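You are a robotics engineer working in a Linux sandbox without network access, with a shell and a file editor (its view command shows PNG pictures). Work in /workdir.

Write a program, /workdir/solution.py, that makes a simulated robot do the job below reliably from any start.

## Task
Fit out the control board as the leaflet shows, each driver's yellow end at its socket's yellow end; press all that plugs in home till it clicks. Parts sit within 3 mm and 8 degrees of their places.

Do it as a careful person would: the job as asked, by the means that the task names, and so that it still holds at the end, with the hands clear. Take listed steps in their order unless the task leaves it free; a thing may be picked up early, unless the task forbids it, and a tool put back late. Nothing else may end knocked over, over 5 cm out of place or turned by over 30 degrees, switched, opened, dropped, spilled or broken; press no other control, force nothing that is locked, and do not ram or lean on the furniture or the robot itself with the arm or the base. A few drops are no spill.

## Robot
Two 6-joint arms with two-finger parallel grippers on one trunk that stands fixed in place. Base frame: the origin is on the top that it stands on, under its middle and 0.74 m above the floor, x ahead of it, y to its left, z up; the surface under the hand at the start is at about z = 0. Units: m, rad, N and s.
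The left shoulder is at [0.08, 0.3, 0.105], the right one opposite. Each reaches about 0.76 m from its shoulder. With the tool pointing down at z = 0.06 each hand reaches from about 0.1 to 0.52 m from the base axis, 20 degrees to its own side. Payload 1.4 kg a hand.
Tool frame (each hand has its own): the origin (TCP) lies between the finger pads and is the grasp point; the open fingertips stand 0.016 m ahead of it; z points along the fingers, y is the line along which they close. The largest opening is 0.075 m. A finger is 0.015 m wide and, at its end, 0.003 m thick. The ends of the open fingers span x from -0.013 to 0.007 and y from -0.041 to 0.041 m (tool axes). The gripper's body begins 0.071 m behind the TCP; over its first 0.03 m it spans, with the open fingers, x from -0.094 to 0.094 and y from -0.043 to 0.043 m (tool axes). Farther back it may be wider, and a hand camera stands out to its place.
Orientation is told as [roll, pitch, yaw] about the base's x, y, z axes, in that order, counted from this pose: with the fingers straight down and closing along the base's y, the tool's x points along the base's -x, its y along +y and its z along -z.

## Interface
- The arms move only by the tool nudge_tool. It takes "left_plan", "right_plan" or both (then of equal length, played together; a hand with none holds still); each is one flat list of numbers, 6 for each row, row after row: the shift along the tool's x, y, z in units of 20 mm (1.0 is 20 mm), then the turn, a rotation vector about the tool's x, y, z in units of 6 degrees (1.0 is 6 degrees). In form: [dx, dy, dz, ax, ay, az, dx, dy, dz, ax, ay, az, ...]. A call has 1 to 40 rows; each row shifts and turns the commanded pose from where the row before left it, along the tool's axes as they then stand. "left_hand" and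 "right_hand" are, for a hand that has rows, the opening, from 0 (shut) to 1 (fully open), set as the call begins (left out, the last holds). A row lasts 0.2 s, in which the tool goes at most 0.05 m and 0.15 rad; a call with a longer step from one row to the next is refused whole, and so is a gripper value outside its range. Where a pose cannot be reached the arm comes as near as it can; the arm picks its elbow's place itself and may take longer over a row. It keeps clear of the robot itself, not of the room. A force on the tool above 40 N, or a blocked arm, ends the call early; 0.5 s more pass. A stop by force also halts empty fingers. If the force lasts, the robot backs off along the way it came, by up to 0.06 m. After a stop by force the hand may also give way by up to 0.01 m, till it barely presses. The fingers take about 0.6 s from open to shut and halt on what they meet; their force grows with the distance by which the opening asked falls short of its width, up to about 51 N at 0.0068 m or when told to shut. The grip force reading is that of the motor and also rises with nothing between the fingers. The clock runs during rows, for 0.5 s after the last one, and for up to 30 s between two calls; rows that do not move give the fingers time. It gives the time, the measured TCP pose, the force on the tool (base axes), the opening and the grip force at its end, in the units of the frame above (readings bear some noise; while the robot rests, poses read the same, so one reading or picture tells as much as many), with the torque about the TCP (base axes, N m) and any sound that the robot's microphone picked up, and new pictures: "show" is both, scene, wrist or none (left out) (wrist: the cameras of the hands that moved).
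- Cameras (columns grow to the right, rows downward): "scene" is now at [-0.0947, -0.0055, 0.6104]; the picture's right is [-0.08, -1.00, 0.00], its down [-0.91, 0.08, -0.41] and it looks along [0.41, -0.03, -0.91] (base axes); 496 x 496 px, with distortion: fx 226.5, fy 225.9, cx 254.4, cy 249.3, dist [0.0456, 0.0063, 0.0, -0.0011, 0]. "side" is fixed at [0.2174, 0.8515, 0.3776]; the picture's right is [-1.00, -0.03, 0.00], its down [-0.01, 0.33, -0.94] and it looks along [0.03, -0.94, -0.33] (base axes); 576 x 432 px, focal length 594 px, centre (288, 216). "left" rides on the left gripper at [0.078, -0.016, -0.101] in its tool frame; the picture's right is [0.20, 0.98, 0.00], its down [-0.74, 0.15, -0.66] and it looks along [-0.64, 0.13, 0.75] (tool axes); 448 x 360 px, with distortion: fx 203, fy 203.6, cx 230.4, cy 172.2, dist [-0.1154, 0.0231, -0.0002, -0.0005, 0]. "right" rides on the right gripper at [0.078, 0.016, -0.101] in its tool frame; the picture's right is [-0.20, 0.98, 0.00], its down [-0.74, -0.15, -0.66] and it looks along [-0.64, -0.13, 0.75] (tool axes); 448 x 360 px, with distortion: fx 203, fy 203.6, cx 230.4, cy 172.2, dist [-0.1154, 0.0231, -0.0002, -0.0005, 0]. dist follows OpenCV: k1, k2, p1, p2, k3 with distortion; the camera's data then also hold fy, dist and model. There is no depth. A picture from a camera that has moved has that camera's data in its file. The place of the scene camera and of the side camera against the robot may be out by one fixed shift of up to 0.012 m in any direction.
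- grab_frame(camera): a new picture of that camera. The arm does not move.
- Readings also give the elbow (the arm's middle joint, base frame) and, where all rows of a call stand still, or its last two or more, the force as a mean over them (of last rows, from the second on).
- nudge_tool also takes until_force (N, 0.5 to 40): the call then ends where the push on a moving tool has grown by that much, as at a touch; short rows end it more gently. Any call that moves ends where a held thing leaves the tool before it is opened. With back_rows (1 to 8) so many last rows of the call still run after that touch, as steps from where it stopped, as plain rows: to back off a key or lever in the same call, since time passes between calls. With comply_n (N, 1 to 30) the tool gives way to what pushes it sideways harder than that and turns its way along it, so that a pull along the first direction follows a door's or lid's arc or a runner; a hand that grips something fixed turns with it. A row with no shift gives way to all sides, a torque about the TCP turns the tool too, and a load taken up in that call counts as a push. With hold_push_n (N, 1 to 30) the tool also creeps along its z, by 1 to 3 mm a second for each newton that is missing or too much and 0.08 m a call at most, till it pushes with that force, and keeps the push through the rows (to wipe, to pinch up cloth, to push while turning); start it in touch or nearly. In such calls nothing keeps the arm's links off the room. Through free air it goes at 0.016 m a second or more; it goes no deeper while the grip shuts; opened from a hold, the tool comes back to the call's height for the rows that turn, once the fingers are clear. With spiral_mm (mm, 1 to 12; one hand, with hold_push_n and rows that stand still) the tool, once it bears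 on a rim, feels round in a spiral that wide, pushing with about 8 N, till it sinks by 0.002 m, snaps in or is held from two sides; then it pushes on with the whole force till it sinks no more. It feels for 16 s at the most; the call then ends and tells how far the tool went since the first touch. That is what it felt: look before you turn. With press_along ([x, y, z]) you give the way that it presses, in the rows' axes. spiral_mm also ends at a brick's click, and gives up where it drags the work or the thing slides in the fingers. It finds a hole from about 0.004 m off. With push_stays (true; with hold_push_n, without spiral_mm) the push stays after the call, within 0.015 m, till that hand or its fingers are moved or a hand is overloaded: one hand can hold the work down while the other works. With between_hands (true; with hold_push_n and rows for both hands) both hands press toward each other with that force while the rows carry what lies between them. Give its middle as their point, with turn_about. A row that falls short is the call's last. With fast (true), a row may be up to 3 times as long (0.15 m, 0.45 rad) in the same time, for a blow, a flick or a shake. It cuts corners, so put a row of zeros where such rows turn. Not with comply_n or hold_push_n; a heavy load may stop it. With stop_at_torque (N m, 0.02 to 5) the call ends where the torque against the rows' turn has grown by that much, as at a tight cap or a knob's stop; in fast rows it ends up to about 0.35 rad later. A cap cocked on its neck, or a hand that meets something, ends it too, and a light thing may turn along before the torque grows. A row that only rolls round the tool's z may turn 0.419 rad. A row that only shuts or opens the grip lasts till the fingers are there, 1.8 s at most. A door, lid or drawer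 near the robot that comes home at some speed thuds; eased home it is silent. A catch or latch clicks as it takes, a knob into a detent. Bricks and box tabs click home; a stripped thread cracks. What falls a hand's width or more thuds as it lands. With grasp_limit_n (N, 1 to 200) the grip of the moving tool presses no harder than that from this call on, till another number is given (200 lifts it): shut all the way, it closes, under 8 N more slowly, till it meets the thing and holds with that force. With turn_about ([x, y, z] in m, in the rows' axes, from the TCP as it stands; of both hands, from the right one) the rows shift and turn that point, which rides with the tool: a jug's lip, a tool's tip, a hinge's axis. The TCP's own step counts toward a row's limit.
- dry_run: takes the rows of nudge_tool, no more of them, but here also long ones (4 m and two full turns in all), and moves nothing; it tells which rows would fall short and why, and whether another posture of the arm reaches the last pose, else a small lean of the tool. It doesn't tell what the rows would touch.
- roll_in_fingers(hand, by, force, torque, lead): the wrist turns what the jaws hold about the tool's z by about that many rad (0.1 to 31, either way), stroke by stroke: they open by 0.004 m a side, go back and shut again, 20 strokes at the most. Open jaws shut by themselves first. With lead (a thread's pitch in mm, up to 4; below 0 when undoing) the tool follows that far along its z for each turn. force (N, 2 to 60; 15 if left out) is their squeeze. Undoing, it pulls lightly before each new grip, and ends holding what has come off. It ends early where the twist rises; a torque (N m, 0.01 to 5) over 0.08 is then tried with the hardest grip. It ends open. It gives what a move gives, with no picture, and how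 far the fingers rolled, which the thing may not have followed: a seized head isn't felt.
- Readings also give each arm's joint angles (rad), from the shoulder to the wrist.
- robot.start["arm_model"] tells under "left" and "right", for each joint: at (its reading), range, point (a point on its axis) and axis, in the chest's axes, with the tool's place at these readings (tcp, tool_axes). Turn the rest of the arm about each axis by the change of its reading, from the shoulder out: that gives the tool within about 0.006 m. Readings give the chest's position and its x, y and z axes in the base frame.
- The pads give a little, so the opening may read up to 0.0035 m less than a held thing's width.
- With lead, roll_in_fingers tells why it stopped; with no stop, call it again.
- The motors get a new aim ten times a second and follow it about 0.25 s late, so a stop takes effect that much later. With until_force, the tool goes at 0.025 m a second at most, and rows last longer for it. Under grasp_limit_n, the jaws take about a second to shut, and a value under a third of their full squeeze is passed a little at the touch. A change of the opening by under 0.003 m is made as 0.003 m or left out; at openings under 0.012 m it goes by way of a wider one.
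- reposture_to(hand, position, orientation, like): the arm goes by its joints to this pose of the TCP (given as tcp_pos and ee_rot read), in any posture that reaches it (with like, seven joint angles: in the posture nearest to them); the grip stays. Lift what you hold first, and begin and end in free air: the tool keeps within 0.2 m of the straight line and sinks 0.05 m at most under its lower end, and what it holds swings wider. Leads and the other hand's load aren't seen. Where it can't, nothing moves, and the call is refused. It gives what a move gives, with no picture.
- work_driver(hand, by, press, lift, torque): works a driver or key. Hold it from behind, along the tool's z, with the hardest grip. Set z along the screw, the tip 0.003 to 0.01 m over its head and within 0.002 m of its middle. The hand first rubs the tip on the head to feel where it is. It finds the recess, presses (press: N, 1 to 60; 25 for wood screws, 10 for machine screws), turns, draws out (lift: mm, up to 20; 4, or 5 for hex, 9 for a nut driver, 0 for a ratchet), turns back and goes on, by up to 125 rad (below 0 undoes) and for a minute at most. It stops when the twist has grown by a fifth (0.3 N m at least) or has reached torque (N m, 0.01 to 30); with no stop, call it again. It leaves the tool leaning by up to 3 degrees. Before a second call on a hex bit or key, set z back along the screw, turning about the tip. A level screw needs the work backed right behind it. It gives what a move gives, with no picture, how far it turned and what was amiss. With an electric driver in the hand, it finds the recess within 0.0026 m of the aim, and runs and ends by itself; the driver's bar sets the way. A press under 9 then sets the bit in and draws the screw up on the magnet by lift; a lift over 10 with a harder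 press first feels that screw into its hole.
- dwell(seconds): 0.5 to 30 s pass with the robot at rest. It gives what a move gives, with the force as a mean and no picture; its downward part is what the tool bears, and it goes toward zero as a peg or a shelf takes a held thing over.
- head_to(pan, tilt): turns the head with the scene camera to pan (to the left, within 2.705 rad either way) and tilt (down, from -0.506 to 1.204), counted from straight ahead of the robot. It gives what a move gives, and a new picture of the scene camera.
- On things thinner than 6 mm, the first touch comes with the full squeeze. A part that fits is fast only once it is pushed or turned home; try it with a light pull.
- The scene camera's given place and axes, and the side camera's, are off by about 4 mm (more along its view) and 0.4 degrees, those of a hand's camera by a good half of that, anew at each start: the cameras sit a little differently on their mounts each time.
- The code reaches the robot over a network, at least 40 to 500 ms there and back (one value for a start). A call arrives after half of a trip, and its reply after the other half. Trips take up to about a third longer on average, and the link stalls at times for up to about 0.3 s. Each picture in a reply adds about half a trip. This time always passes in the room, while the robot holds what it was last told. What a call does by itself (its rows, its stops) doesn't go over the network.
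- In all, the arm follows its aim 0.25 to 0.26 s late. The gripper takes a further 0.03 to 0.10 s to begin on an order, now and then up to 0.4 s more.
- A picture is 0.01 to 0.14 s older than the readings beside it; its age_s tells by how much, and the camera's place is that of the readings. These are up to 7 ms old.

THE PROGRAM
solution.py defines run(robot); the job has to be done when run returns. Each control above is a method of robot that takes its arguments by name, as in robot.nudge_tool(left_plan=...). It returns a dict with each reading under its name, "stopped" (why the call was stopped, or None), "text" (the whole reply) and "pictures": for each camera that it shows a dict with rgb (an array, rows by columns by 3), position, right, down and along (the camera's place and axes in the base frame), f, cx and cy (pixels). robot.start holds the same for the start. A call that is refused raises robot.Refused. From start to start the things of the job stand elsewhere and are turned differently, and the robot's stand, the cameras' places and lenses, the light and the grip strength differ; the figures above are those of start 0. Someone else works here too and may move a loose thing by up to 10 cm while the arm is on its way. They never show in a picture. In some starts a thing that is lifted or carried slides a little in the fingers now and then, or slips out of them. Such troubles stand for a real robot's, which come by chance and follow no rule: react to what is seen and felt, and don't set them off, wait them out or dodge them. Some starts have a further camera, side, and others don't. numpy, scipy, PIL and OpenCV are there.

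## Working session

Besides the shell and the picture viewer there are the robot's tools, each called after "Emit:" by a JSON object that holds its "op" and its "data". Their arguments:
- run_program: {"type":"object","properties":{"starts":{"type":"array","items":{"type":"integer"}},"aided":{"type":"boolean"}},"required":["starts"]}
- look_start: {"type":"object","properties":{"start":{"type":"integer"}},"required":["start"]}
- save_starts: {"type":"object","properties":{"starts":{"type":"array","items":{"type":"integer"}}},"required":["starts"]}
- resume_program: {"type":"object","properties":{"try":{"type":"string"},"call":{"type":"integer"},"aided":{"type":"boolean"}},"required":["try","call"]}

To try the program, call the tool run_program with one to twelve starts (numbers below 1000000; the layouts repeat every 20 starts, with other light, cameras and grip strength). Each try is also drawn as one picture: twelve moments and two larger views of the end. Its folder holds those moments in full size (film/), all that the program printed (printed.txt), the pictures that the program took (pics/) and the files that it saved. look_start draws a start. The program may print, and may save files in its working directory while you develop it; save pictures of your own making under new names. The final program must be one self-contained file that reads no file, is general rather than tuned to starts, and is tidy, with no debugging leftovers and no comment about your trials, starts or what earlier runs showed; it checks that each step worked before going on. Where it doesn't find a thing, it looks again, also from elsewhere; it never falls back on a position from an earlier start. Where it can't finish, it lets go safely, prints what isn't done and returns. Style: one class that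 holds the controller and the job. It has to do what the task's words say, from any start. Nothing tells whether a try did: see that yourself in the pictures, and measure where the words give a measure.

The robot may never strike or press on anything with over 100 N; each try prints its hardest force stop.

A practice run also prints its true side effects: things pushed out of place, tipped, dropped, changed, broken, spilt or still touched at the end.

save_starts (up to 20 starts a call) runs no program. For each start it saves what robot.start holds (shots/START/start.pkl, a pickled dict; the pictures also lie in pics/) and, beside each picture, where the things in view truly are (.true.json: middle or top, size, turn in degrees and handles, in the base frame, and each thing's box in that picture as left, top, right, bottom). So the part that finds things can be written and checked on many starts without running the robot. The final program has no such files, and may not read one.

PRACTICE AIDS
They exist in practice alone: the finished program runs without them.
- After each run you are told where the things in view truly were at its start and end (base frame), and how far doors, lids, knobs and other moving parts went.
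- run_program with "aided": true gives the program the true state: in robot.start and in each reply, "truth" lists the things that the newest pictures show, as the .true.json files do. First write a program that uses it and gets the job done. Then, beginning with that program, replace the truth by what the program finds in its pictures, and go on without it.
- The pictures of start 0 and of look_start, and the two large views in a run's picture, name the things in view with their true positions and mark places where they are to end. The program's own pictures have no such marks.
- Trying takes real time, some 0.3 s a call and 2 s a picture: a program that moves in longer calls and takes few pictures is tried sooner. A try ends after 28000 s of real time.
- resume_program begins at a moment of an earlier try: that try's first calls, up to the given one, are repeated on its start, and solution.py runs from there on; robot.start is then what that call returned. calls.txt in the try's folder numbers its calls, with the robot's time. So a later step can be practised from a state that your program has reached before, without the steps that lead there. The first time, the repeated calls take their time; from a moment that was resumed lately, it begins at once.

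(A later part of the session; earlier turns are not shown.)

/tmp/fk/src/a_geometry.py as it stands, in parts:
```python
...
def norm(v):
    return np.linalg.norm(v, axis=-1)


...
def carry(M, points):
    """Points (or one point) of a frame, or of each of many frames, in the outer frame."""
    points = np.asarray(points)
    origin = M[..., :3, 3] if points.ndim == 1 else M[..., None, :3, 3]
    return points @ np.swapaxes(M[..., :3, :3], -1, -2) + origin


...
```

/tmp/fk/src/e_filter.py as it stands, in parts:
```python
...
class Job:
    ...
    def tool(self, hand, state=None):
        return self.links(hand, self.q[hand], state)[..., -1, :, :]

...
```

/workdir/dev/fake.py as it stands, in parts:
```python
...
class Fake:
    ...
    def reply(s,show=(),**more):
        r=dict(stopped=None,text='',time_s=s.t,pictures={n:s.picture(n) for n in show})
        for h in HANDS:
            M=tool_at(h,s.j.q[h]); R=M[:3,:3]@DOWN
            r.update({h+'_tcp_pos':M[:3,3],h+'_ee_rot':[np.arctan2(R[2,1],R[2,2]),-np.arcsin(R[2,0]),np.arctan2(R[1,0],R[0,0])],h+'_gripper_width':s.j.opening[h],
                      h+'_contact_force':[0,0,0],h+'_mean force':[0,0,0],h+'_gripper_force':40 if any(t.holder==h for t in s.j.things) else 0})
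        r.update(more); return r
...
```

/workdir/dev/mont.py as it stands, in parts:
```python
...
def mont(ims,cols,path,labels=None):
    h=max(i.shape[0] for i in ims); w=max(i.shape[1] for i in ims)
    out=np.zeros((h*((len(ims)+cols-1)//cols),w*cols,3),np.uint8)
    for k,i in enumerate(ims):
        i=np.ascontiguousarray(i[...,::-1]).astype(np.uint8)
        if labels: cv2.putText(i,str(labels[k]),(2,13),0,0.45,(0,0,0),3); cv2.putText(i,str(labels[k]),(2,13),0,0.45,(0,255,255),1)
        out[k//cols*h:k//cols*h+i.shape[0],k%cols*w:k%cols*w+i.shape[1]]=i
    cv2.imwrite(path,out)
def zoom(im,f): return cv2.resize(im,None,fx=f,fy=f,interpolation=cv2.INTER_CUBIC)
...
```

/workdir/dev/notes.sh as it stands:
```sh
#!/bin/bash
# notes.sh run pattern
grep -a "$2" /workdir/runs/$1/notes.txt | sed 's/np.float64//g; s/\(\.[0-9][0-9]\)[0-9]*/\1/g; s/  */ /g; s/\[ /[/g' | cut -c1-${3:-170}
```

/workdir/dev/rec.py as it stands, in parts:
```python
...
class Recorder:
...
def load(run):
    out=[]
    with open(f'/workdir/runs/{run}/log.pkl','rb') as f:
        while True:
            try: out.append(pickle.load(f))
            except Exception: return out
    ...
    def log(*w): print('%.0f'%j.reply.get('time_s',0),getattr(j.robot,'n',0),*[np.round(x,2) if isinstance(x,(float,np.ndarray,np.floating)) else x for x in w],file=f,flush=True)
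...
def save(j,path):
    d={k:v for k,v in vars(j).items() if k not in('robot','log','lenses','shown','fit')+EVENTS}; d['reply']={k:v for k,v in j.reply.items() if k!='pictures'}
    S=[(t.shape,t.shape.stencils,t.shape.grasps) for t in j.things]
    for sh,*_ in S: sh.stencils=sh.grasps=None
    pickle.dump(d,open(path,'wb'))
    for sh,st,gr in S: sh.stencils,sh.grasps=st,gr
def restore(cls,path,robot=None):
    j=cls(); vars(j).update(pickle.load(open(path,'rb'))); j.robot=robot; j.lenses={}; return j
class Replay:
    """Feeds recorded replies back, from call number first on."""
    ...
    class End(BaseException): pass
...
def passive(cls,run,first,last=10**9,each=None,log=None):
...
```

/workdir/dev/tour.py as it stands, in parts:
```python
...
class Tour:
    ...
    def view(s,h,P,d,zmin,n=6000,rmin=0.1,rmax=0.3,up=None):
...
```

```bash
cd /workdir && cat dev/mont.py; ls runs/021_start8/look | tr '\n' ' '
```

```text
import sys,pickle,cv2,numpy as np
def mont(ims,cols,path,labels=None):
    h=max(i.shape[0] for i in ims); w=max(i.shape[1] for i in ims)
    out=np.zeros((h*((len(ims)+cols-1)//cols),w*cols,3),np.uint8)
    for k,i in enumerate(ims):
        i=np.ascontiguousarray(i[...,::-1]).astype(np.uint8)
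        if labels: cv2.putText(i,str(labels[k]),(2,13),0,0.45,(0,0,0),3); cv2.putText(i,str(labels[k]),(2,13),0,0.45,(0,255,255),1)
        out[k//cols*h:k//cols*h+i.shape[0],k%cols*w:k%cols*w+i.shape[1]]=i
    cv2.imwrite(path,out)
def zoom(im,f): return cv2.resize(im,None,fx=f,fy=f,interpolation=cv2.INTER_CUBIC)
def overlay(j,v,things=None,f=2,window=None,hands=True):
    from d_vision import render,inv,crop
    lens=v.lens; w=np.array([(0,0),lens.size]) if window is None else window
    im=cv2.resize(np.clip(crop(v.rgb,w),0,255).astype(np.uint8),None,fx=f,fy=f,interpolation=cv2.INTER_CUBIC); C=inv(j.camera(v))
    for t in things or j.things:
        if t.X is None or t.name=='leaflet': continue
        k,_=render(lens,w,t.shape,C@j.where(t),j.others(v,t)); k=cv2.resize(k,im.shape[1::-1],interpolation=cv2.INTER_NEAREST)
        e=np.zeros(k.shape,bool); e[1:]|=(k[1:]!=k[:-1])&(k[1:]!=1)&(k[:-1]!=1); e[:,1:]|=(k[:,1:]!=k[:,:-1])&(k[:,1:]!=1)&(k[:,:-1]!=1)
        im[e]=im[e]*.35+np.array((0,255,255))*.65
    return im
0078_left.jpg 0083_left.jpg 0088_left.jpg 0095_left.jpg 0097_left.jpg 0100_right.jpg 0105_right.jpg 0110_right.jpg 0118_right.jpg 0119_left.jpg 0122_right.jpg 0127_right.jpg 0138_right.jpg 0140_left.jpg 0154_right.jpg 0155_left.jpg 0187_right.jpg 0188_left.jpg 0215_right.jpg 0216_left.jpg 0238_right.jpg 0239_left.jpg 0272_right.jpg 0276_right.jpg 0290_right.jpg 0292_left.jpg 0322_right.jpg 0323_left.jpg 0337_right.jpg 0338_left.jpg 0368_right.jpg 0371_right.jpg 0393_right.jpg 0395_left.jpg 0431_right.jpg 0432_left.jpg 0462_right.jpg 0469_right.jpg 0490_right.jpg 0492_left.jpg 0530_right.jpg 0531_left.jpg 0559_right.jpg 0566_right.jpg 0588_right.jpg 0591_right.jpg 0593_right.jpg 0595_right.jpg 0597_right.jpg 0599_right.jpg 0601_right.jpg 0603_right.jpg 
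```

```bash
cd /workdir && cat > dev/looks.py <<'E'
import sys,glob,cv2; sys.path.insert(0,'/workdir/dev')
from mont import mont
run=sys.argv[1]; fs=[]
for a in sys.argv[2:]:
    lo,hi=(map(int,a.split('-')) if '-' in a else (int(a),int(a)))
    fs+=[f for f in sorted(glob.glob(f'/workdir/runs/{run}/look/*.jpg')) if lo<=int(f.split('/')[-1][:4])<=hi]
mont([cv2.imread(f)[...,::-1] for f in fs],3 if len(fs)>4 else 2,'/workdir/v/looks.png',[f.split('/')[-1][:-4] for f in fs])
E
python3 dev/looks.py 021_start8 78-88 110-216
```

```text
(no output)
```

View /workdir/v/looks.png

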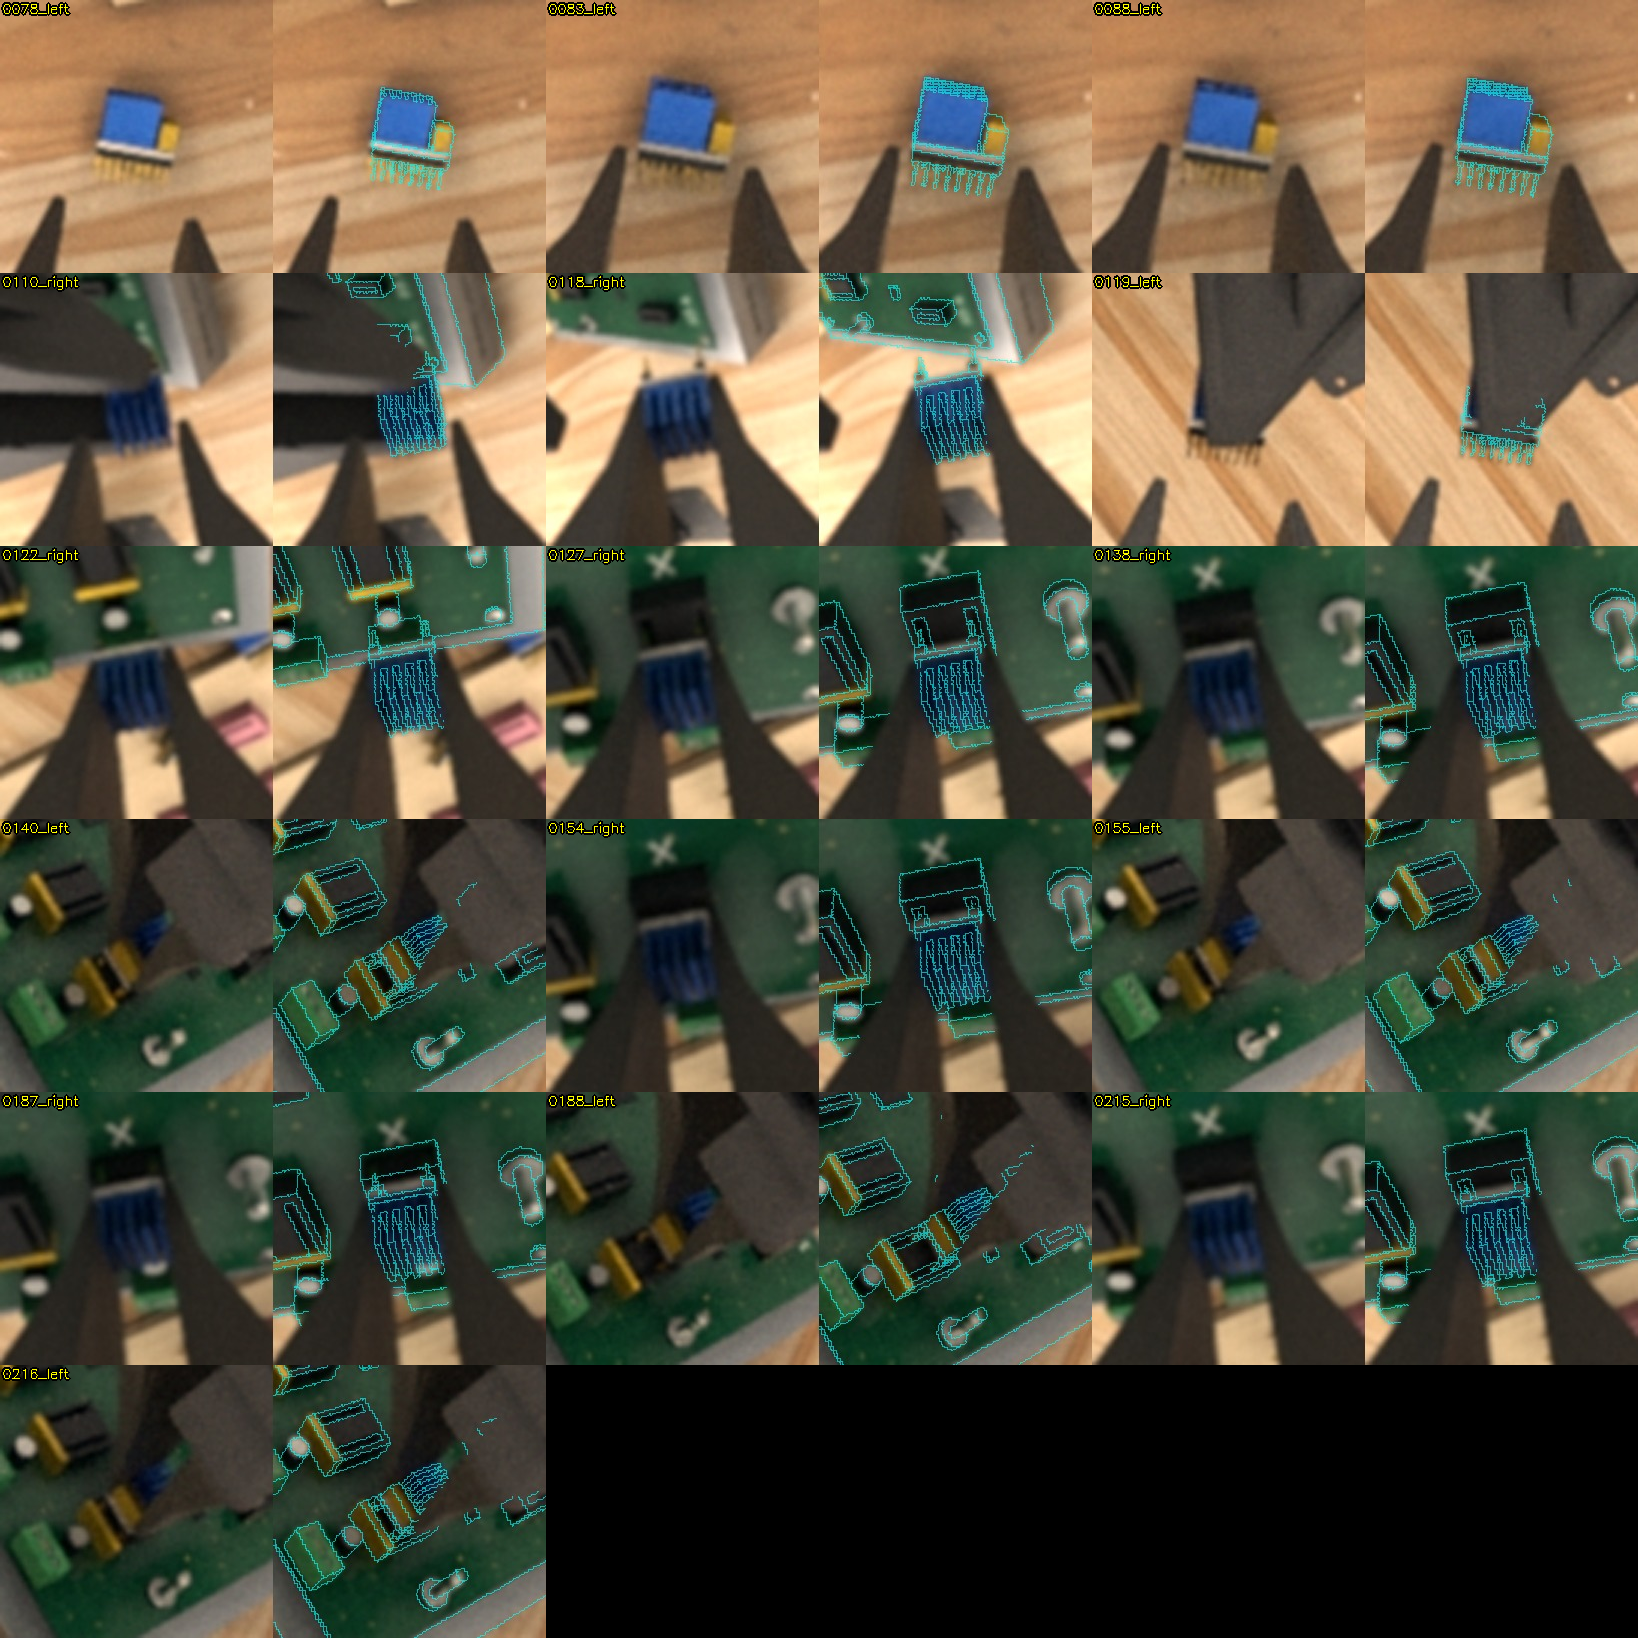

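```bash
cd /workdir && cat > dev/clicks.py <<'E'
import sys,glob,re
for run in sorted(glob.glob(f'/workdir/runs/{sys.argv[1]}_start*')):
    print('==',run.split('/')[-1]); line=''
    for l in open(run+'/notes.txt',errors='ignore'):
        w=l.replace('[',' ').replace(']',' ').split()
        if len(w)<3: continue
        if w[2]=='STEP':
            if line: print(line)
            line='%-9s'%(w[3])
        elif w[2]=='press' and float(w[4])>5: line+=' %s'%w[4]+('*(%.0f)'%(sum(float(x)**2 for x in w[5:8])**.5) if 'snap' in l else '')
        elif w[2]=='PECK': line+=' p%.1f'%float(w[7])
        elif w[2]=='SEAT': line+=' |%.1f'%float(w[-1])
        elif w[2]=='PLAN' : line+=' '+''.join(x.strip("',")[0].upper() for x in w if 'left' in x or 'right' in x)
        elif w[2]=='SETBACK': line+=' X'
        elif w[2]=='END': line+=' END'
    print(line[:700])
E
python3 dev/clicks.py 021
```

```text
== 021_start0
X         LR LR R p5.3 10 14 18*(14) |-1.0 END
Y         LR LR R p6.7 p5.1 10 14 18 22*(18) |-1.3 END
Z1        LR LR R p5.2 p5.1 10 14 18 22*(16) |-1.2 END
Z2        LR LR R p6.5 p5.5 10 14 18*(13) |-0.8 END
extruder  LR LR R p5.3 10 14 18*(14) |-0.4 END
10        RL RL X RL L p5.5 10 14 18 22*(18) |-0.2 END
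15        RL RL X RL X RL L p5.6 10 14 18*(15) |0.6 END
30        RL RL L p6.0 p6.0 10 14 18*(15) |0.4 END
relay     LR LR R p9.4 p7.4 p8.4 p7.9 10 14 18 22*(17) |0.9 END
radio     L L p4.9 10 14*(9) |0.0 END
memory    RL RL L 10 28 p11.7 p11.2 p11.3 p11.4 10 14 18 22 |10.8 p12.8 p11.7 p11.6 p11.4 10 14 18 22 |11.9 p12.1 p12.2 10 14 18 24 |11.9 p11.7 p8.9 10 14*(9) |1.4 END
fan       R R p14.0 p8.9 8 14 8 14 8 14 |0.2 END
== 021_start11
X         LR LR X LR R p4.7 10 14 18*(14) |-1.6 END
Y         LR X LR LR R p6.1 10 14 18*(13) |-0.8 END
Z1        LR X LR LR R p6.0 p5.3 10 14 18 22*(19) |-1.7 END
Z2        LR X LR X LR X LR X LR X LR X LR X LR X
extruder  LR LR R p6.1 p5.7 p6.4 10 14 18 22*(16) |-0.1 END
10        RL RL L p6.0 p7.5 p5.2 p5.6 10 14 18*(15) |-0.1 END
15        RL RL L p6.4 10 14 18 22*(18) |-0.1 END
30        RL RL L p6.7 10 14 18*(15) |0.4 END
relay     LR LR R p6.7 10 14 18*(15) |0.8 END
radio     L L p6.5 10 14*(10) |1.9 END
memory    RL RL L 10 28 p6.6 10 14*(7) |-1.8 END
Z2        LR X
== 021_start2
X         LR LR R p5.4 10 14 18 22*(18) |-0.9 END
Y         LR LR R p5.1 p4.9 10 14 18 22*(18) |-1.7 END
Z1        LR LR R p5.4 p4.9 10 14 18*(15) |-1.0 END
Z2        LR LR R X R X R X R X R X R X R X R X
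extruder  LR LR R p6.3 p6.1 p5.6 10 14*(12) |0.3 END
10        RL RL L p6.7 10 14 18*(15) |1.6 END
15        RL RL X RL L p7.4 p6.1 p6.3 p7.2 10 14 18*(17) |1.4 END
30        RL RL L p6.2 10 14 18*(15) |-0.6 END
relay     LR LR R p7.2 10 14 18*(15) |-0.5 END
radio     L L p4.7 p4.5 p4.4 p4.1 10 14*(13) |-0.0 END
memory    RL RL L 10 28 X LRL RL L 10 28 p11.3 p11.1 p10.8 10 14*(11) |1.0 END
Z2        RL RL L p5.2 10 14 18 22*(18) |-1.4 END
fan       R R p3.3 8 14 8 14 8
== 021_start3
X         LRL LRL RL L p4.3 p5.6 10 14 18 22*(17) |-1.9 END
Y         LRL LRL X LRL RL L p5.2 p6.1 p5.4 p5.9 10 14 18*(15) |-0.4 END
Z1        LRL LRL RL L p4.4 10 14 18*(13) |-2.6 X 12 18 22 26 30 34 END 12 18 22 26 30 34 END
Z2        LRL LRL X LRL RL L p7.2 p5.3 p5.2 p5.9 10 14 18*(14) |-0.9 END
extruder  LR LR R X R X R X R X R X R X R X R X
10        LRL X
== 021_start6
X         LR LR R p6.5 10 14 18*(17) |0.4 END
Y         LR LR R p6.5 p4.6 p6.3 10 14 18 22 |5.1 p6.7 10 14 18 22*(18) |-1.4 END
Z1        LR LR R p5.4 p4.6 p6.0 p5.9 10 14 18 22*(19) |-1.7 END
Z2        LR LR R p4.5 10 14 18 22*(19) |-2.1 END
extruder  LR LR R p4.4 10 14 18*(16) |-2.6 END
10        X RL RL L p6.0 10 14 18*(14) |0.6 END
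15        RL RL L p5.6 10 14 18 22*(17) |-0.1 END
30        LR LR R p6.6 10 14 18*(16) |0.5 END
relay     LR LR R p6.2 10 14 18*(17) |-0.2 END
radio     L L p4.8 10 14*(11) |0.3 END
memory    RL RL L p10.7 p11.8 p12.4 p12.0 10 14 10 14 |-21.8 X LR X L p-14.7 p-15.5 p-16.0 p-16.0 10 14 |-38.8 X LR X LR X LR X LR X LR
== 021_start8
X         LR LR R p4.5 10 14 18 22 |4.1 p6.3 10 14 18 22 |3.1 p5.5 p6.0 p6.4 p20.6 10 |8.3 p7.0 p6.9 p5.8 10 14 18 24 |3.7 p6.4 p9.0 10 14 18 24 |8.1 p5.7 p5.4 p7.1 p7.7 X R p6.0 10 14 18 22 |3.4 p8.8 p7.3 p7.0 10 14 18 22 |3.8 p6.7 10 14 18 24 |4.7 p6.3 p4.1 p3.6 p4.4 X R p5.3 p5.2 10 14 18 22 |3.4 p8.4 p7.0 p6.0 p6.2 10 14 18 22 |4.0 p6.2 p6.6 p1.8 p0.9 X R p7.2 p7.7 10 14 18 22 |4.8 p7.2 p6.7 p7.4 p7.1 10 14 18 22 |4.4 p5.6 p1.2 p1.3 p1.2 X R p6.6 p5.9 10 14 18 22 |4.3 X R X R X R X
Y         R X R X R X R X
```

```bash
cd /workdir && cat > dev/t51.py <<'E'
from rec import *
from l_job import *
from mont import *
import glob
run=sys.argv[1]; calls=list(map(int,sys.argv[2].split(','))); L=load(run)
ims=[]
for n in calls:
    for name,p in L[n][2]['pictures'].items():
        ims.append(p['rgb'])
mont([zoom(i,2) for i in ims],2,'/workdir/v/raw.png',calls)
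E
cd dev && python3 t51.py 021_start8 119,140,155,216; cd ..; ls runs/021_start8/*.pkl
```

```text
runs/021_start8/events.pkl
runs/021_start8/job_0.pkl
runs/021_start8/job_595.pkl
runs/021_start8/job_end.pkl
runs/021_start8/log.pkl
```

View /workdir/v/raw.png

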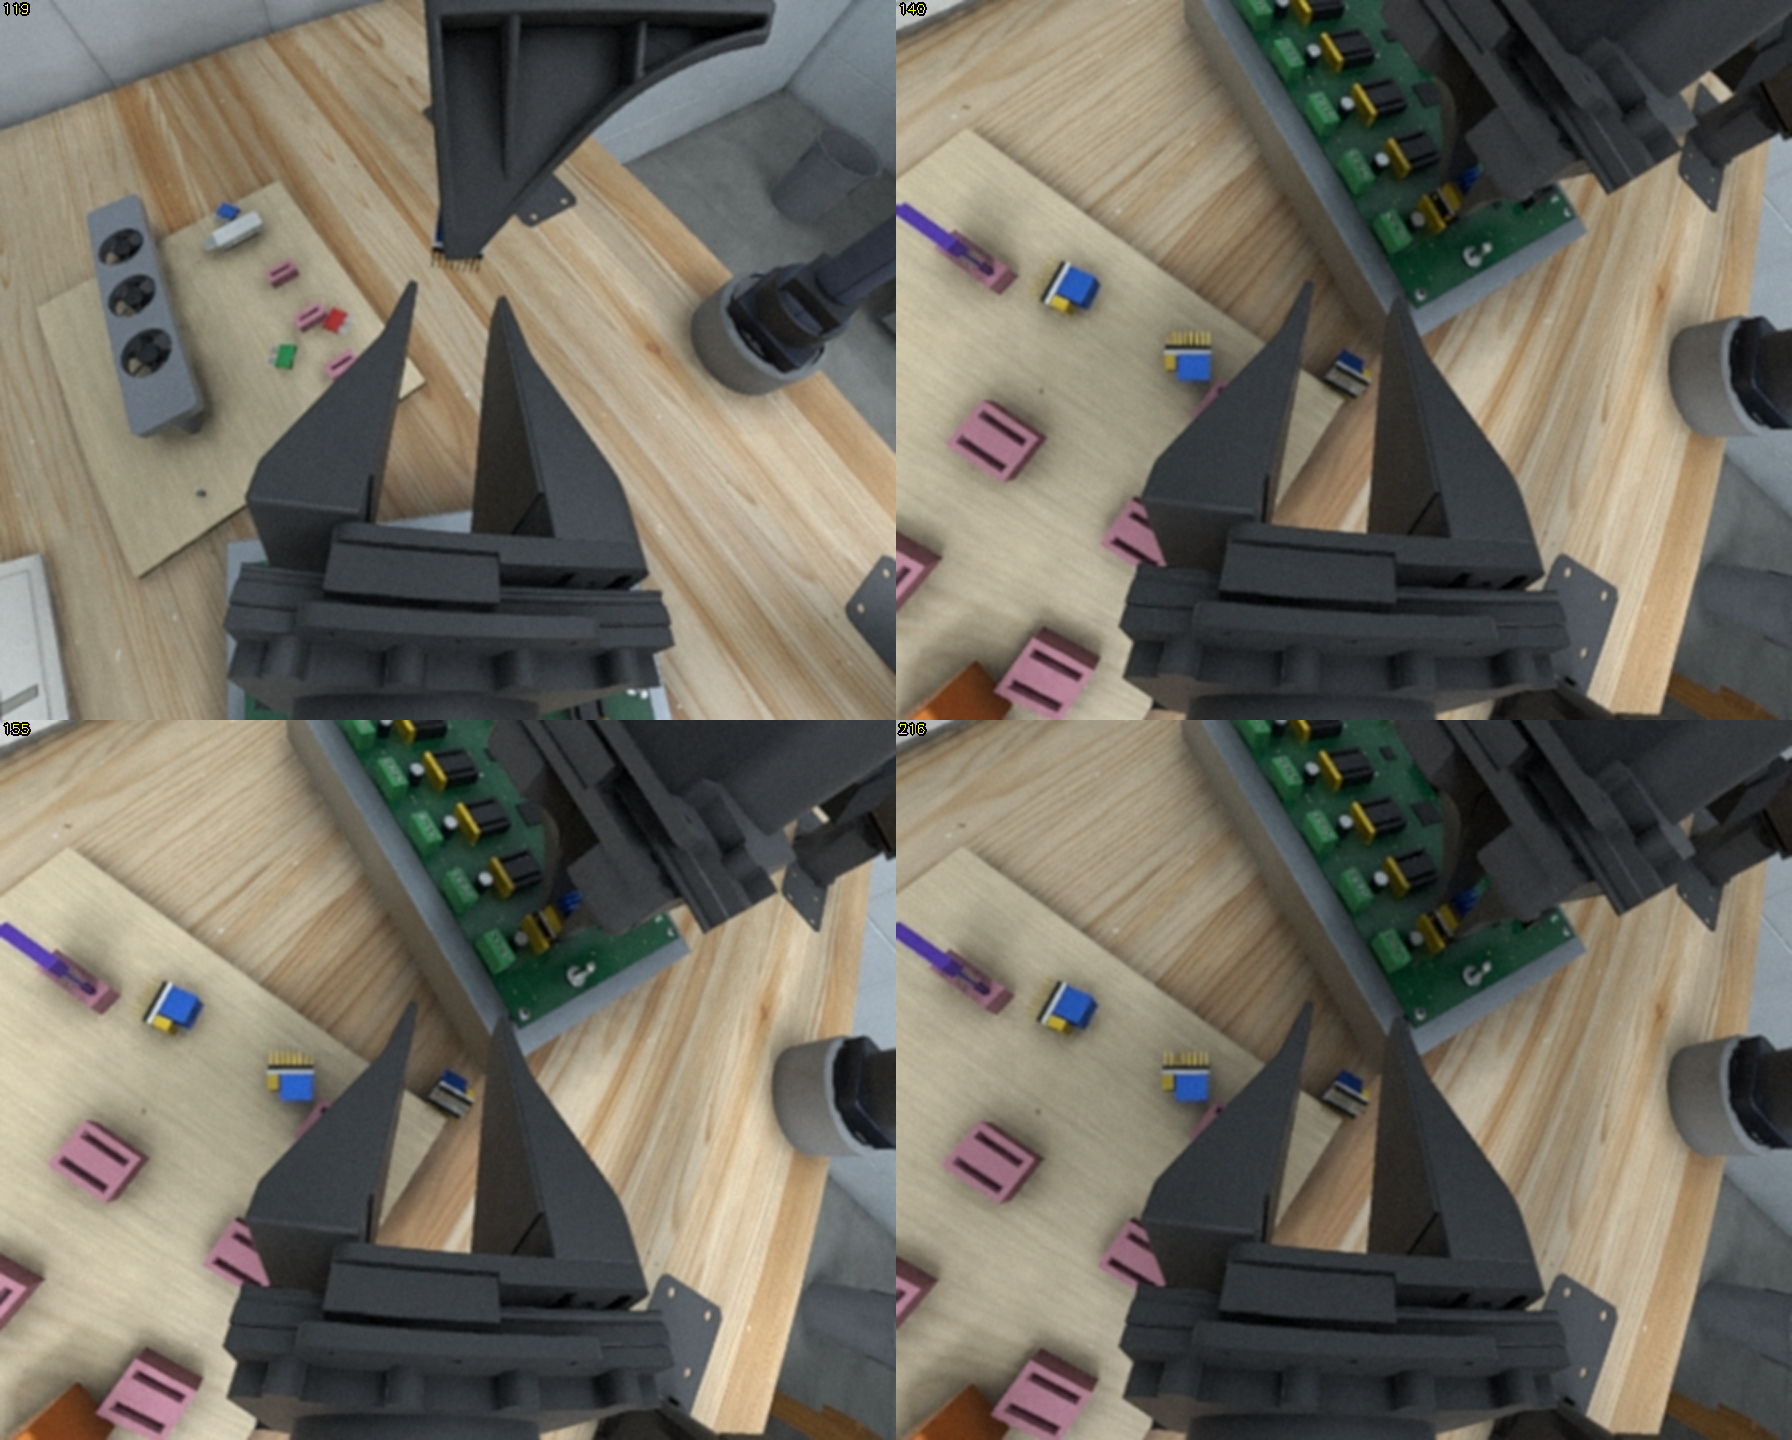

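```bash
cd /workdir && ls -la runs/021_start8/*.pkl && cat >> dev/rec.py <<'E'
def rerun(run,first,hook,own=True):
    """Runs the run's own code again on its recorded replies, from a saved job on; hook(j,*words) gets the log."""
    if own: sys.path.insert(0,f'/workdir/runs/{run}/src')
    import l_job,cv2; cv2.setNumThreads(1)
    j=restore(l_job.Job,f'/workdir/runs/{run}/job_{first}.pkl',Replay(run,first)); j.log=lambda *w:hook(j,*w)
    name=[l.split(None,3)[3].strip() for l in open(f'/workdir/runs/{run}/notes.txt',errors='ignore') if l.split()[1:3] in ([str(first),'STEP'],[str(first),'ACT'])][-1]
    j.reply=j.robot.L[first][2]; k=[s.name for s in j.steps].index(name)
    try:
        for s in j.steps[k:]+j.steps: j.fit(s)
    except Replay.End as e: print('replay ends',e)
    return j
E
cat > dev/t52.py <<'E'
from rec import *
run,first,last=sys.argv[1],int(sys.argv[2]),int(sys.argv[3])
def hook(j,*w):
    from l_job import carry,inv,HANDS,TIP,gap
    if j.robot.n>last: raise Replay.End(j.robot.n)
    if w[0] in('part','SEAT','shut'):
        for p in j.parts:
            if p.holder in HANDS:
                tips=carry(inv(p.X),np.array([(-3.4,0,15.2),(6.5,0,15.2)])*1e-3)*1e3
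                print(j.robot.n,w[0],p.holder,tips.ravel(),'planned',(carry(p.grasp.G,np.array([(-3.4,0,15.2),(6.5,0,15.2)])*1e-3)*1e3).ravel())
rerun(run,first,hook)
E
cd dev && time python3 t52.py 021_start8 0 340
```

```text
-rw-r--r-- 1 agent agent     7754 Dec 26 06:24 runs/021_start8/events.pkl
-rw-r--r-- 1 agent agent   626652 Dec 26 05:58 runs/021_start8/job_0.pkl
-rw-r--r-- 1 agent agent   632056 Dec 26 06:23 runs/021_start8/job_595.pkl
-rw-r--r-- 1 agent agent   632049 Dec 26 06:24 runs/021_start8/job_end.pkl
-rw-r--r-- 1 agent agent 45225966 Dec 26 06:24 runs/021_start8/log.pkl
95 part left [-4.66  0.   -0.25 -2.08  0.    9.31] planned [-4.29  0.   -0.7  -1.73  0.    8.86]
97 part left [-4.72 -0.19 -0.68 -2.18 -0.23  8.88] planned [-4.29  0.   -0.7  -1.73  0.    8.86]
100 part left [-4.67 -0.17 -0.71 -2.18 -0.23  8.87] planned [-4.29  0.   -0.7  -1.73  0.    8.86]
105 part left [-3.95 -0.3  -0.6  -1.7  -0.3   9.04] planned [-4.29  0.   -0.7  -1.73  0.    8.86]
110 part left [-3.73 -0.31 -0.52 -1.51 -0.32  9.12] planned [-4.29  0.   -0.7  -1.73  0.    8.86]
115 shut left [-3.73 -0.31 -0.53 -1.52 -0.32  9.12] planned [-4.29  0.   -0.7  -1.73  0.    8.86]
118 part right [ 0.    2.79  4.54  0.   -6.8   2.09] planned [ 0.    4.95  4.92  0.   -4.62  2.35]
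119 part right [-0.21  2.6   3.94 -0.33 -6.97  1.38] planned [ 0.    4.95  4.92  0.   -4.62  2.35]
122 part right [-0.22  2.6   3.93 -0.34 -6.97  1.37] planned [ 0.    4.95  4.92  0.   -4.62  2.35]
127 part right [-0.3   2.76  3.99 -0.42 -6.77  1.31] planned [ 0.    4.95  4.92  0.   -4.62  2.35]
138 part right [-0.36  2.84  3.93 -0.47 -6.68  1.22] planned [ 0.    4.95  4.92  0.   -4.62  2.35]
138 SEAT right [-0.36  2.87  3.85 -0.47 -6.66  1.16] planned [ 0.    4.95  4.92  0.   -4.62  2.35]
140 part right [-0.29  3.58  2.29 -0.39 -5.96 -0.36] planned [ 0.    4.95  4.92  0.   -4.62  2.35]
154 part right [-0.27  2.98  2.37 -0.41 -6.61 -0.09] planned [ 0.    4.95  4.92  0.   -4.62  2.35]
155 part right [-0.26  3.14  2.49 -0.39 -6.45  0.05] planned [ 0.    4.95  4.92  0.   -4.62  2.35]
155 SEAT right [-0.23  3.    2.55 -0.39 -6.61  0.16] planned [ 0.    4.95  4.92  0.   -4.62  2.35]
187 part right [-0.24  2.97  0.37 -0.41 -6.62 -2.07] planned [ 0.    4.95  4.92  0.   -4.62  2.35]
188 part right [-0.15  3.7   0.62 -0.31 -5.89 -1.82] planned [ 0.    4.95  4.92  0.   -4.62  2.35]
188 SEAT right [-0.16  2.72  1.55 -0.31 -6.81 -1.12] planned [ 0.    4.95  4.92  0.   -4.62  2.35]
215 part right [-0.17  2.86  2.62 -0.32 -6.58 -0.38] planned [ 0.    4.95  4.92  0.   -4.62  2.35]
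216 part right [-0.22  2.9   2.73 -0.34 -6.63  0.06] planned [ 0.    4.95  4.92  0.   -4.62  2.35]
216 SEAT right [-0.13  2.87  2.59 -0.31 -6.72  0.14] planned [ 0.    4.95  4.92  0.   -4.62  2.35]
238 part right [-0.11  2.86  0.48 -0.29 -6.7  -2.09] planned [ 0.    4.95  4.92  0.   -4.62  2.35]
239 part right [-0.1   3.33  0.56 -0.14 -6.32 -1.62] planned [ 0.    4.95  4.92  0.   -4.62  2.35]
239 SEAT right [-0.04  2.62  1.11 -0.17 -7.04 -1.05] planned [ 0.    4.95  4.92  0.   -4.62  2.35]
the driver is held off its socket
272 part right [-0.08  2.71  2.21 -0.2  -6.92 -0.06] planned [ 0.    4.95  4.92  0.   -4.62  2.35]
276 part right [-0.15  3.38  2.37 -0.22 -6.21 -0.1 ] planned [ 0.    4.95  4.92  0.   -4.62  2.35]
290 part right [-0.26  3.58  2.37 -0.31 -5.98 -0.2 ] planned [ 0.    4.95  4.92  0.   -4.62  2.35]
290 SEAT right [-0.28  3.55  2.35 -0.31 -6.01 -0.22] planned [ 0.    4.95  4.92  0.   -4.62  2.35]
292 part right [-0.2   3.98  0.36 -0.22 -5.59 -2.2 ] planned [ 0.    4.95  4.92  0.   -4.62  2.35]
322 part right [-0.1   1.87  1.08 -0.18 -7.74 -1.29] planned [ 0.    4.95  4.92  0.   -4.62  2.35]
323 part right [-0.19  2.68  1.66 -0.29 -6.94 -0.7 ] planned [ 0.    4.95  4.92  0.   -4.62  2.35]
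323 SEAT right [-0.19  2.68  1.66 -0.29 -6.94 -0.7 ] planned [ 0.    4.95  4.92  0.   -4.62  2.35]
337 part right [-0.15  2.76  0.04 -0.25 -6.84 -2.38] planned [ 0.    4.95  4.92  0.   -4.62  2.35]
338 part right [-0.09  3.59  0.31 -0.01 -6.03 -2.03] planned [ 0.    4.95  4.92  0.   -4.62  2.35]
338 SEAT right [-0.16  2.15  1.34 -0.08 -7.49 -0.92] planned [ 0.    4.95  4.92  0.   -4.62  2.35]
replay ends 344
real	1m12.166s
user	1m12.013s
sys	0m0.131s
```

```bash
cd /workdir && dev/notes.sh 021_start0 . 190 | awk '$2>=545 && $2<=612' | grep -v 'large' ; python3 dev/looks.py 021_start0 545-612
```

```text
865 545 settle right 0 [2.57 0.35 5.75 -0.4 -13.19 1.27]
866 546 part fuse right right near True area 700 colour 1.05 values [1.58] miss [-0.09 0.08 0.36 88.33 -11.9 -10.18] odds -1.95
866 546 PLAN 15 A fuse 5.0 ['right', 'left'] [0.76 1.34]
872 548 part fuse right right near True area 685 colour 0.81 values [1.59] miss [0.03 -0.13 0.58 30.77 -3.58 -3.33] odds -4.61
877 551 part fuse right left near True area 128 colour 0.95 values [1.04] miss [0.24 0.23 -0.02 3.86 -3.9 1.49] odds -3.05
881 555 settle left 3 [-0.12 0.26 0.8 -0.92 6.17 -4.32]
882 556 part fuse right left near True area 163 colour 0.7 values [1.5] miss [-0.3 0.3 0.04 2.02 -1.46 1.56] odds -3.58
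886 560 settle left 3 [-0.37 -0.12 1. -1.99 -0.05 -1.86]
886 561 part fuse right left near True area 162 colour 0.67 values [1.46] miss [-0.12 0.19 0.02 0.96 -0.85 -0.55] odds -4.05
890 565 settle left 3 [1.18 0.24 0.23 -0.11 -5.35 3.24]
891 566 shut left 0.0 5.0 39.5
893 568 SETBACK the left hand has missed the fuse
895 569 PLAN 15 A fuse 5.04 ['right', 'left'] [0.76 1.34]
901 572 part fuse right right near True area 681 colour 0.73 values [1.55] miss [-0.02 -0.03 0.04 15.79 -6.21 -1.97] odds -4.88
906 575 part fuse right left near True area 127 colour 0.75 values [1.01] miss [0.07 0.07 -0. 1.7 -1.32 -0.22] odds -4.07
910 579 settle left 3 [-0.21 0.17 -1.12 2.27 -0.2 3.56]
911 580 part fuse right left near True area 162 colour 0.69 values [1.35] miss [-0.26 -0.06 0. 0.3 -0.88 0.01] odds -3.6
915 584 settle left 3 [0.14 0.72 1.71 -2.06 -0.2 1.29]
916 585 part fuse right left near True area 162 colour 0.72 values [1.57] miss [-0.21 0.13 0.01 0.85 -0.68 0.15] odds -4.05
919 588 settle left 3 [0.01 -0.09 0.34 1.65 -1.04 3.54]
920 589 shut left 0.0 5.0 39.0
922 591 SETBACK the left hand has missed the fuse
923 592 PLAN 15 A fuse 5.05 ['right', 'left'] [0.76 1.34]
932 595 part fuse right right near True area 681 colour 0.72 values [1.4] miss [0.01 -0.01 0.04 5.9 -2.37 -1.66] odds -4.8
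939 598 part fuse right left near True area 148 colour 0.88 values [0.94] miss [-0.34 -0.05 -0.06 1.9 1.46 -4.72] odds -4.16
944 602 settle left 3 [-0.04 0.1 0.19 0.25 -3.08 4.18]
944 603 part fuse right left wide True area 187 colour 0.6 values [0.6 0.66] miss [-0.15 -0.87 0.51 2.99 -16.37 -13.36] odds -4.1
948 607 settle left 3 [0. -1.15 1.14 -4.3 -5.16 -1.89]
949 608 part fuse right left near True area 189 colour 0.67 values [0.95] miss [0.11 -0.01 -0.01 -0.07 -1.44 -0.15] odds -5.41
953 612 settle left 3 [-0.02 -0.12 1.39 -4.35 -0.83 -2.07]
```

View /workdir/v/looks.png

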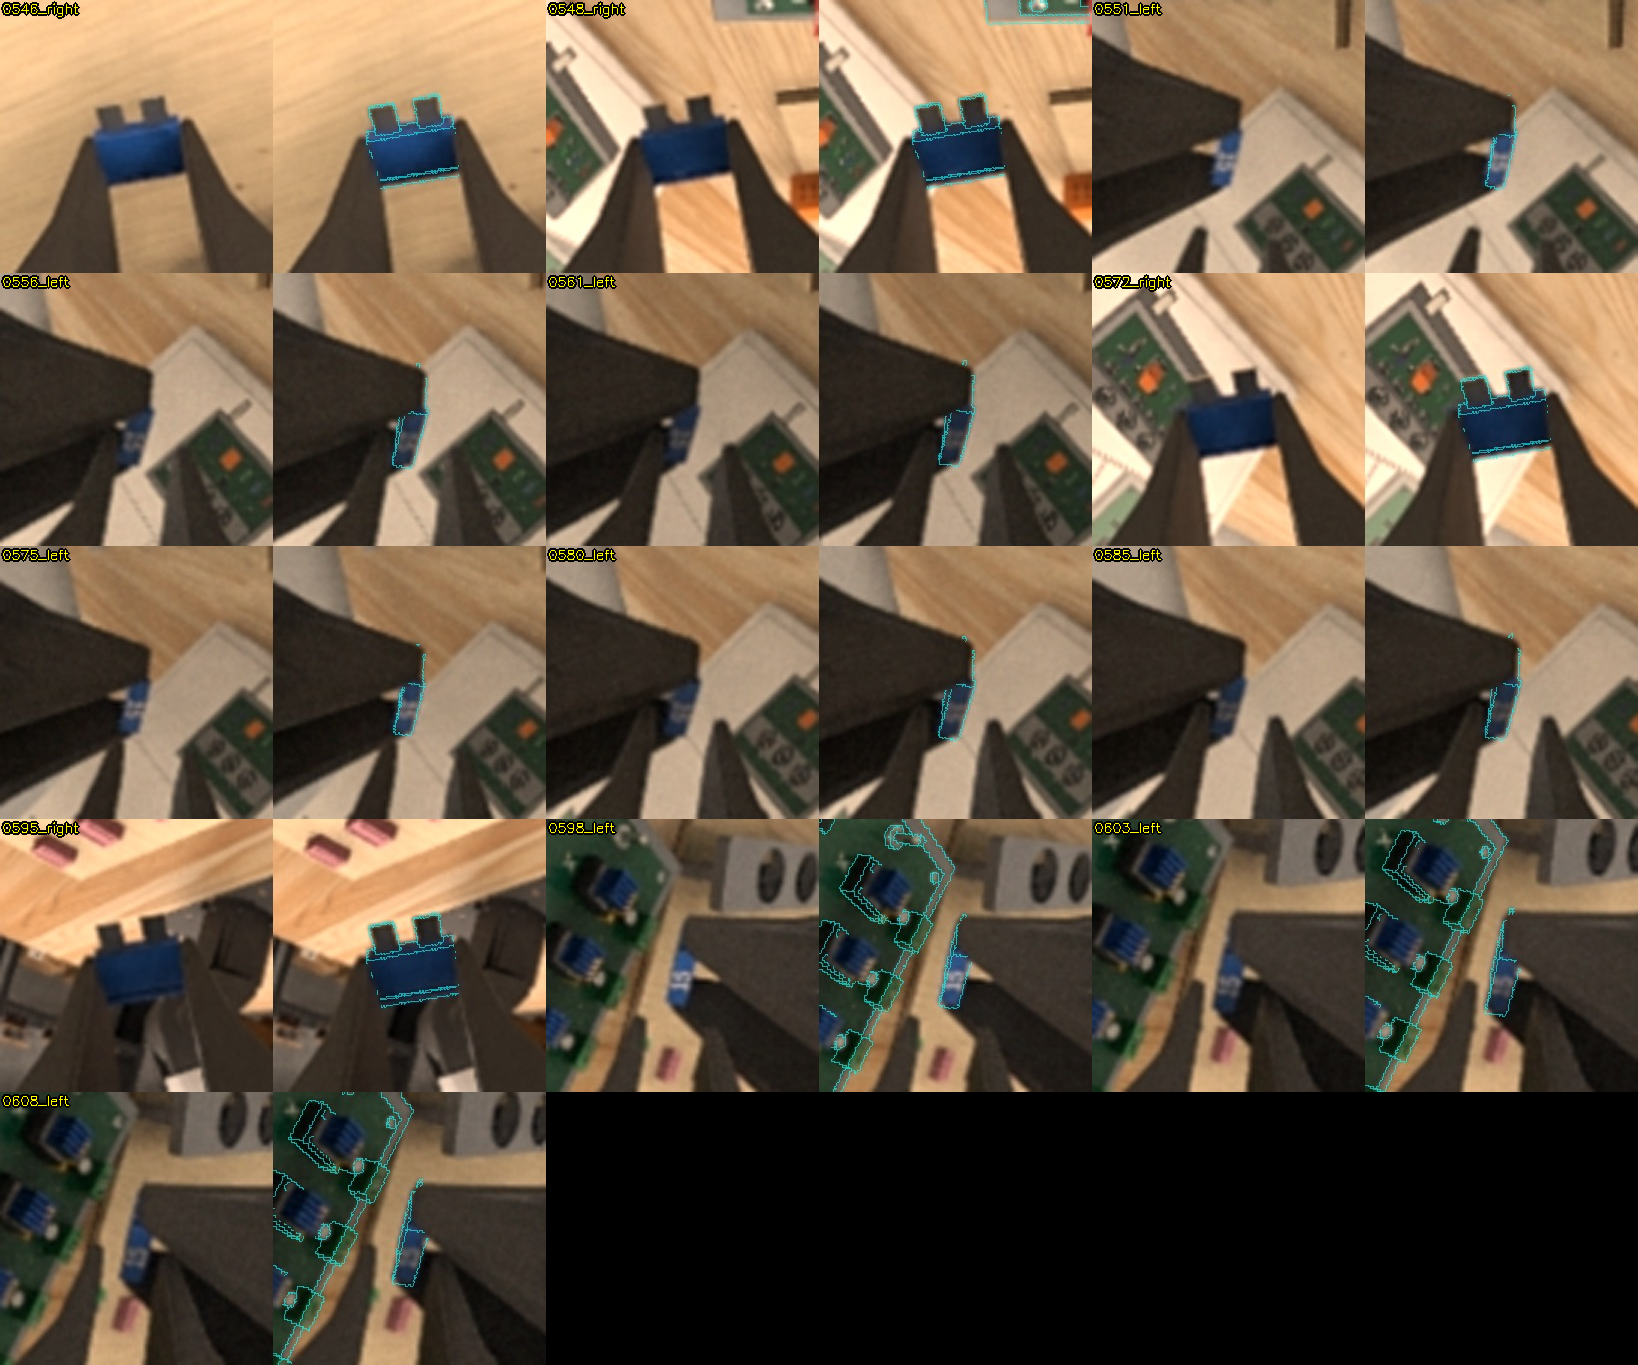

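```bash
cd /workdir && for s in 0 2 3 6 11; do echo "== $s: $(dev/notes.sh 021_start$s ' shut ' | awk '{printf "%s:%s/%s(%s) ", $2,$5,$6,$7}')"; done
```

```text
== 0: 100:19.4/20.3(51.0) 122:13.0/14.0(51.0) 166:19.4/20.3(51.2) 185:13.5/14.0(51.1) 238:19.4/20.3(50.7) 260:13.0/14.0(51.1) 339:19.2/20.3(50.7) 359:13.0/13.0(50.8) 411:19.4/20.3(51.2) 433:13.1/14.0(50.6) 479:18.0/19.0(51.1) 501:4.2/5.0(50.5) 544:18.0/19.0(50.8) 566:0.0/5.0(39.5) 589:0.0/5.0(39.0) 613:4.2/5.0(50.6) 656:18.0/19.0(50.5) 678:4.1/5.0(51.1) 727:27.1/28.0(50.9) 748:27.1/28.0(51.4) 821:5.2/6.0(51.3) 861:17.0/18.0(51.4) 883:17.0/18.0(50.9) 1043:45.4/46.0(51.2) 
== 2: 123:19.4/20.3(52.4) 143:13.0/14.0(53.1) 189:19.5/20.3(53.1) 211:13.0/14.0(52.5) 264:19.4/20.3(53.4) 286:13.2/14.0(52.7) 364:19.2/20.3(52.8) 386:12.8/14.0(52.6) 417:19.2/20.3(52.8) 438:13.0/13.0(53.3) 491:18.0/19.0(53.1) 513:4.2/5.0(53.0) 554:18.0/19.0(53.6) 574:0.0/5.0(39.9) 597:4.2/5.0(53.1) 660:17.4/18.5(53.0) 680:4.4/5.0(52.7) 727:26.9/28.0(52.9) 749:26.9/28.0(52.7) 793:5.1/6.0(52.8) 857:17.0/18.0(53.6) 879:16.8/18.0(52.6) 925:17.0/18.0(52.6) 950:16.7/18.0(52.9) 1032:19.4/20.3(53.0) 1054:13.5/14.0(52.9) 1101:45.3/46.0(52.7) 
== 3: 101:18.4/20.0(51.4) 123:14.5/15.2(51.2) 148:12.9/14.0(51.1) 201:18.4/20.0(51.2) 243:14.5/15.2(51.3) 266:18.4/20.0(50.9) 328:18.4/20.0(51.2) 350:14.5/15.2(50.6) 375:19.3/20.3(51.1) 461:19.6/20.3(50.8) 500:14.5/15.2(51.4) 525:12.9/14.0(51.0) 592:19.3/20.3(51.0) 614:12.9/14.0(50.9) 
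== 6: 90:19.5/20.3(58.2) 112:13.7/14.0(57.8) 158:19.3/20.3(58.0) 180:12.8/14.0(57.5) 259:19.3/20.3(58.2) 281:12.8/13.0(57.9) 350:19.3/20.3(58.0) 371:12.8/14.0(57.7) 417:19.3/20.3(58.0) 436:14.1/14.0(57.7) 492:22.5/25.0(58.1) 521:17.2/18.5(58.3) 543:4.2/5.0(57.7) 583:18.1/19.0(58.0) 603:4.2/5.0(58.5) 648:17.2/18.5(58.0) 669:4.2/5.0(58.1) 707:27.1/28.0(58.1) 729:27.1/28.0(57.8) 774:5.3/6.0(57.9) 818:16.8/18.0(57.6) 838:16.8/18.0(57.9) 1003:0.0/18.0(44.6) 
== 11: 123:14.3/15.2(55.2) 148:12.7/14.0(55.4) 211:14.3/15.2(55.1) 233:12.7/14.0(54.7) 287:19.5/20.3(55.1) 306:13.0/14.0(55.1) 464:19.2/20.3(55.4) 484:13.0/14.0(55.2) 541:17.4/18.5(55.1) 563:4.3/5.0(54.7) 627:17.4/18.5(54.9) 648:4.3/5.0(54.8) 690:17.4/18.5(54.7) 712:4.0/5.0(54.4) 754:27.0/28.0(54.8) 776:27.0/28.0(55.0) 853:5.0/6.0(55.2) 893:17.0/18.0(55.0) 914:17.0/18.0(55.4) 
```

```bash
cd /workdir && cat > dev/t53.py <<'E'
"""Collects (job state, view) at every look during a hand-over."""
from rec import *
import glob,copy
out=[]
run=sys.argv[1]; firsts=sorted(int(f.split('_')[-1][:-4]) for f in glob.glob(f'/workdir/runs/{run}/job_*.pkl') if 'end' not in f)[1:]
sys.path.insert(0,f'/workdir/runs/{run}/src')
from l_job import *
os.makedirs('/tmp/ho',exist_ok=True)
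def each(j):
    def shown(view,part):
        if norm(j.tool('left')[:3,3]-j.tool('right')[:3,3])<.11 and part.holder in HANDS:
            pic=j.reply['pictures'][view.name]; snap,sb=j.snap,j.sight_board; del j.snap,j.sight_board
            save(j,f'/tmp/ho/{run}_{j.robot.n}.pkl'); pickle.dump((view.name,pic),open(f'/tmp/ho/{run}_{j.robot.n}.pic','wb')); j.snap,j.sight_board=snap,sb
    j.shown=shown
for a,b in zip(firsts,firsts[1:]+[10**6]):
    try: passive(Job,run,a,b,each)
    except Exception as e: print(run,a,repr(e))
E
cd dev && (python3 t53.py 021_start0; python3 t53.py 021_start3) & cd /workdir/dev; python3 t53.py 021_start2; python3 t53.py 021_start6; wait; ls /tmp/ho/*.pic | wc -l; du -sh /tmp/ho
```

```text
021_start0 294 TypeError("'NoneType' object is not subscriptable")
021_start2 321 TypeError("'NoneType' object is not subscriptable")
021_start2 1009 TypeError("'NoneType' object is not subscriptable")
199
214M	/tmp/ho
```

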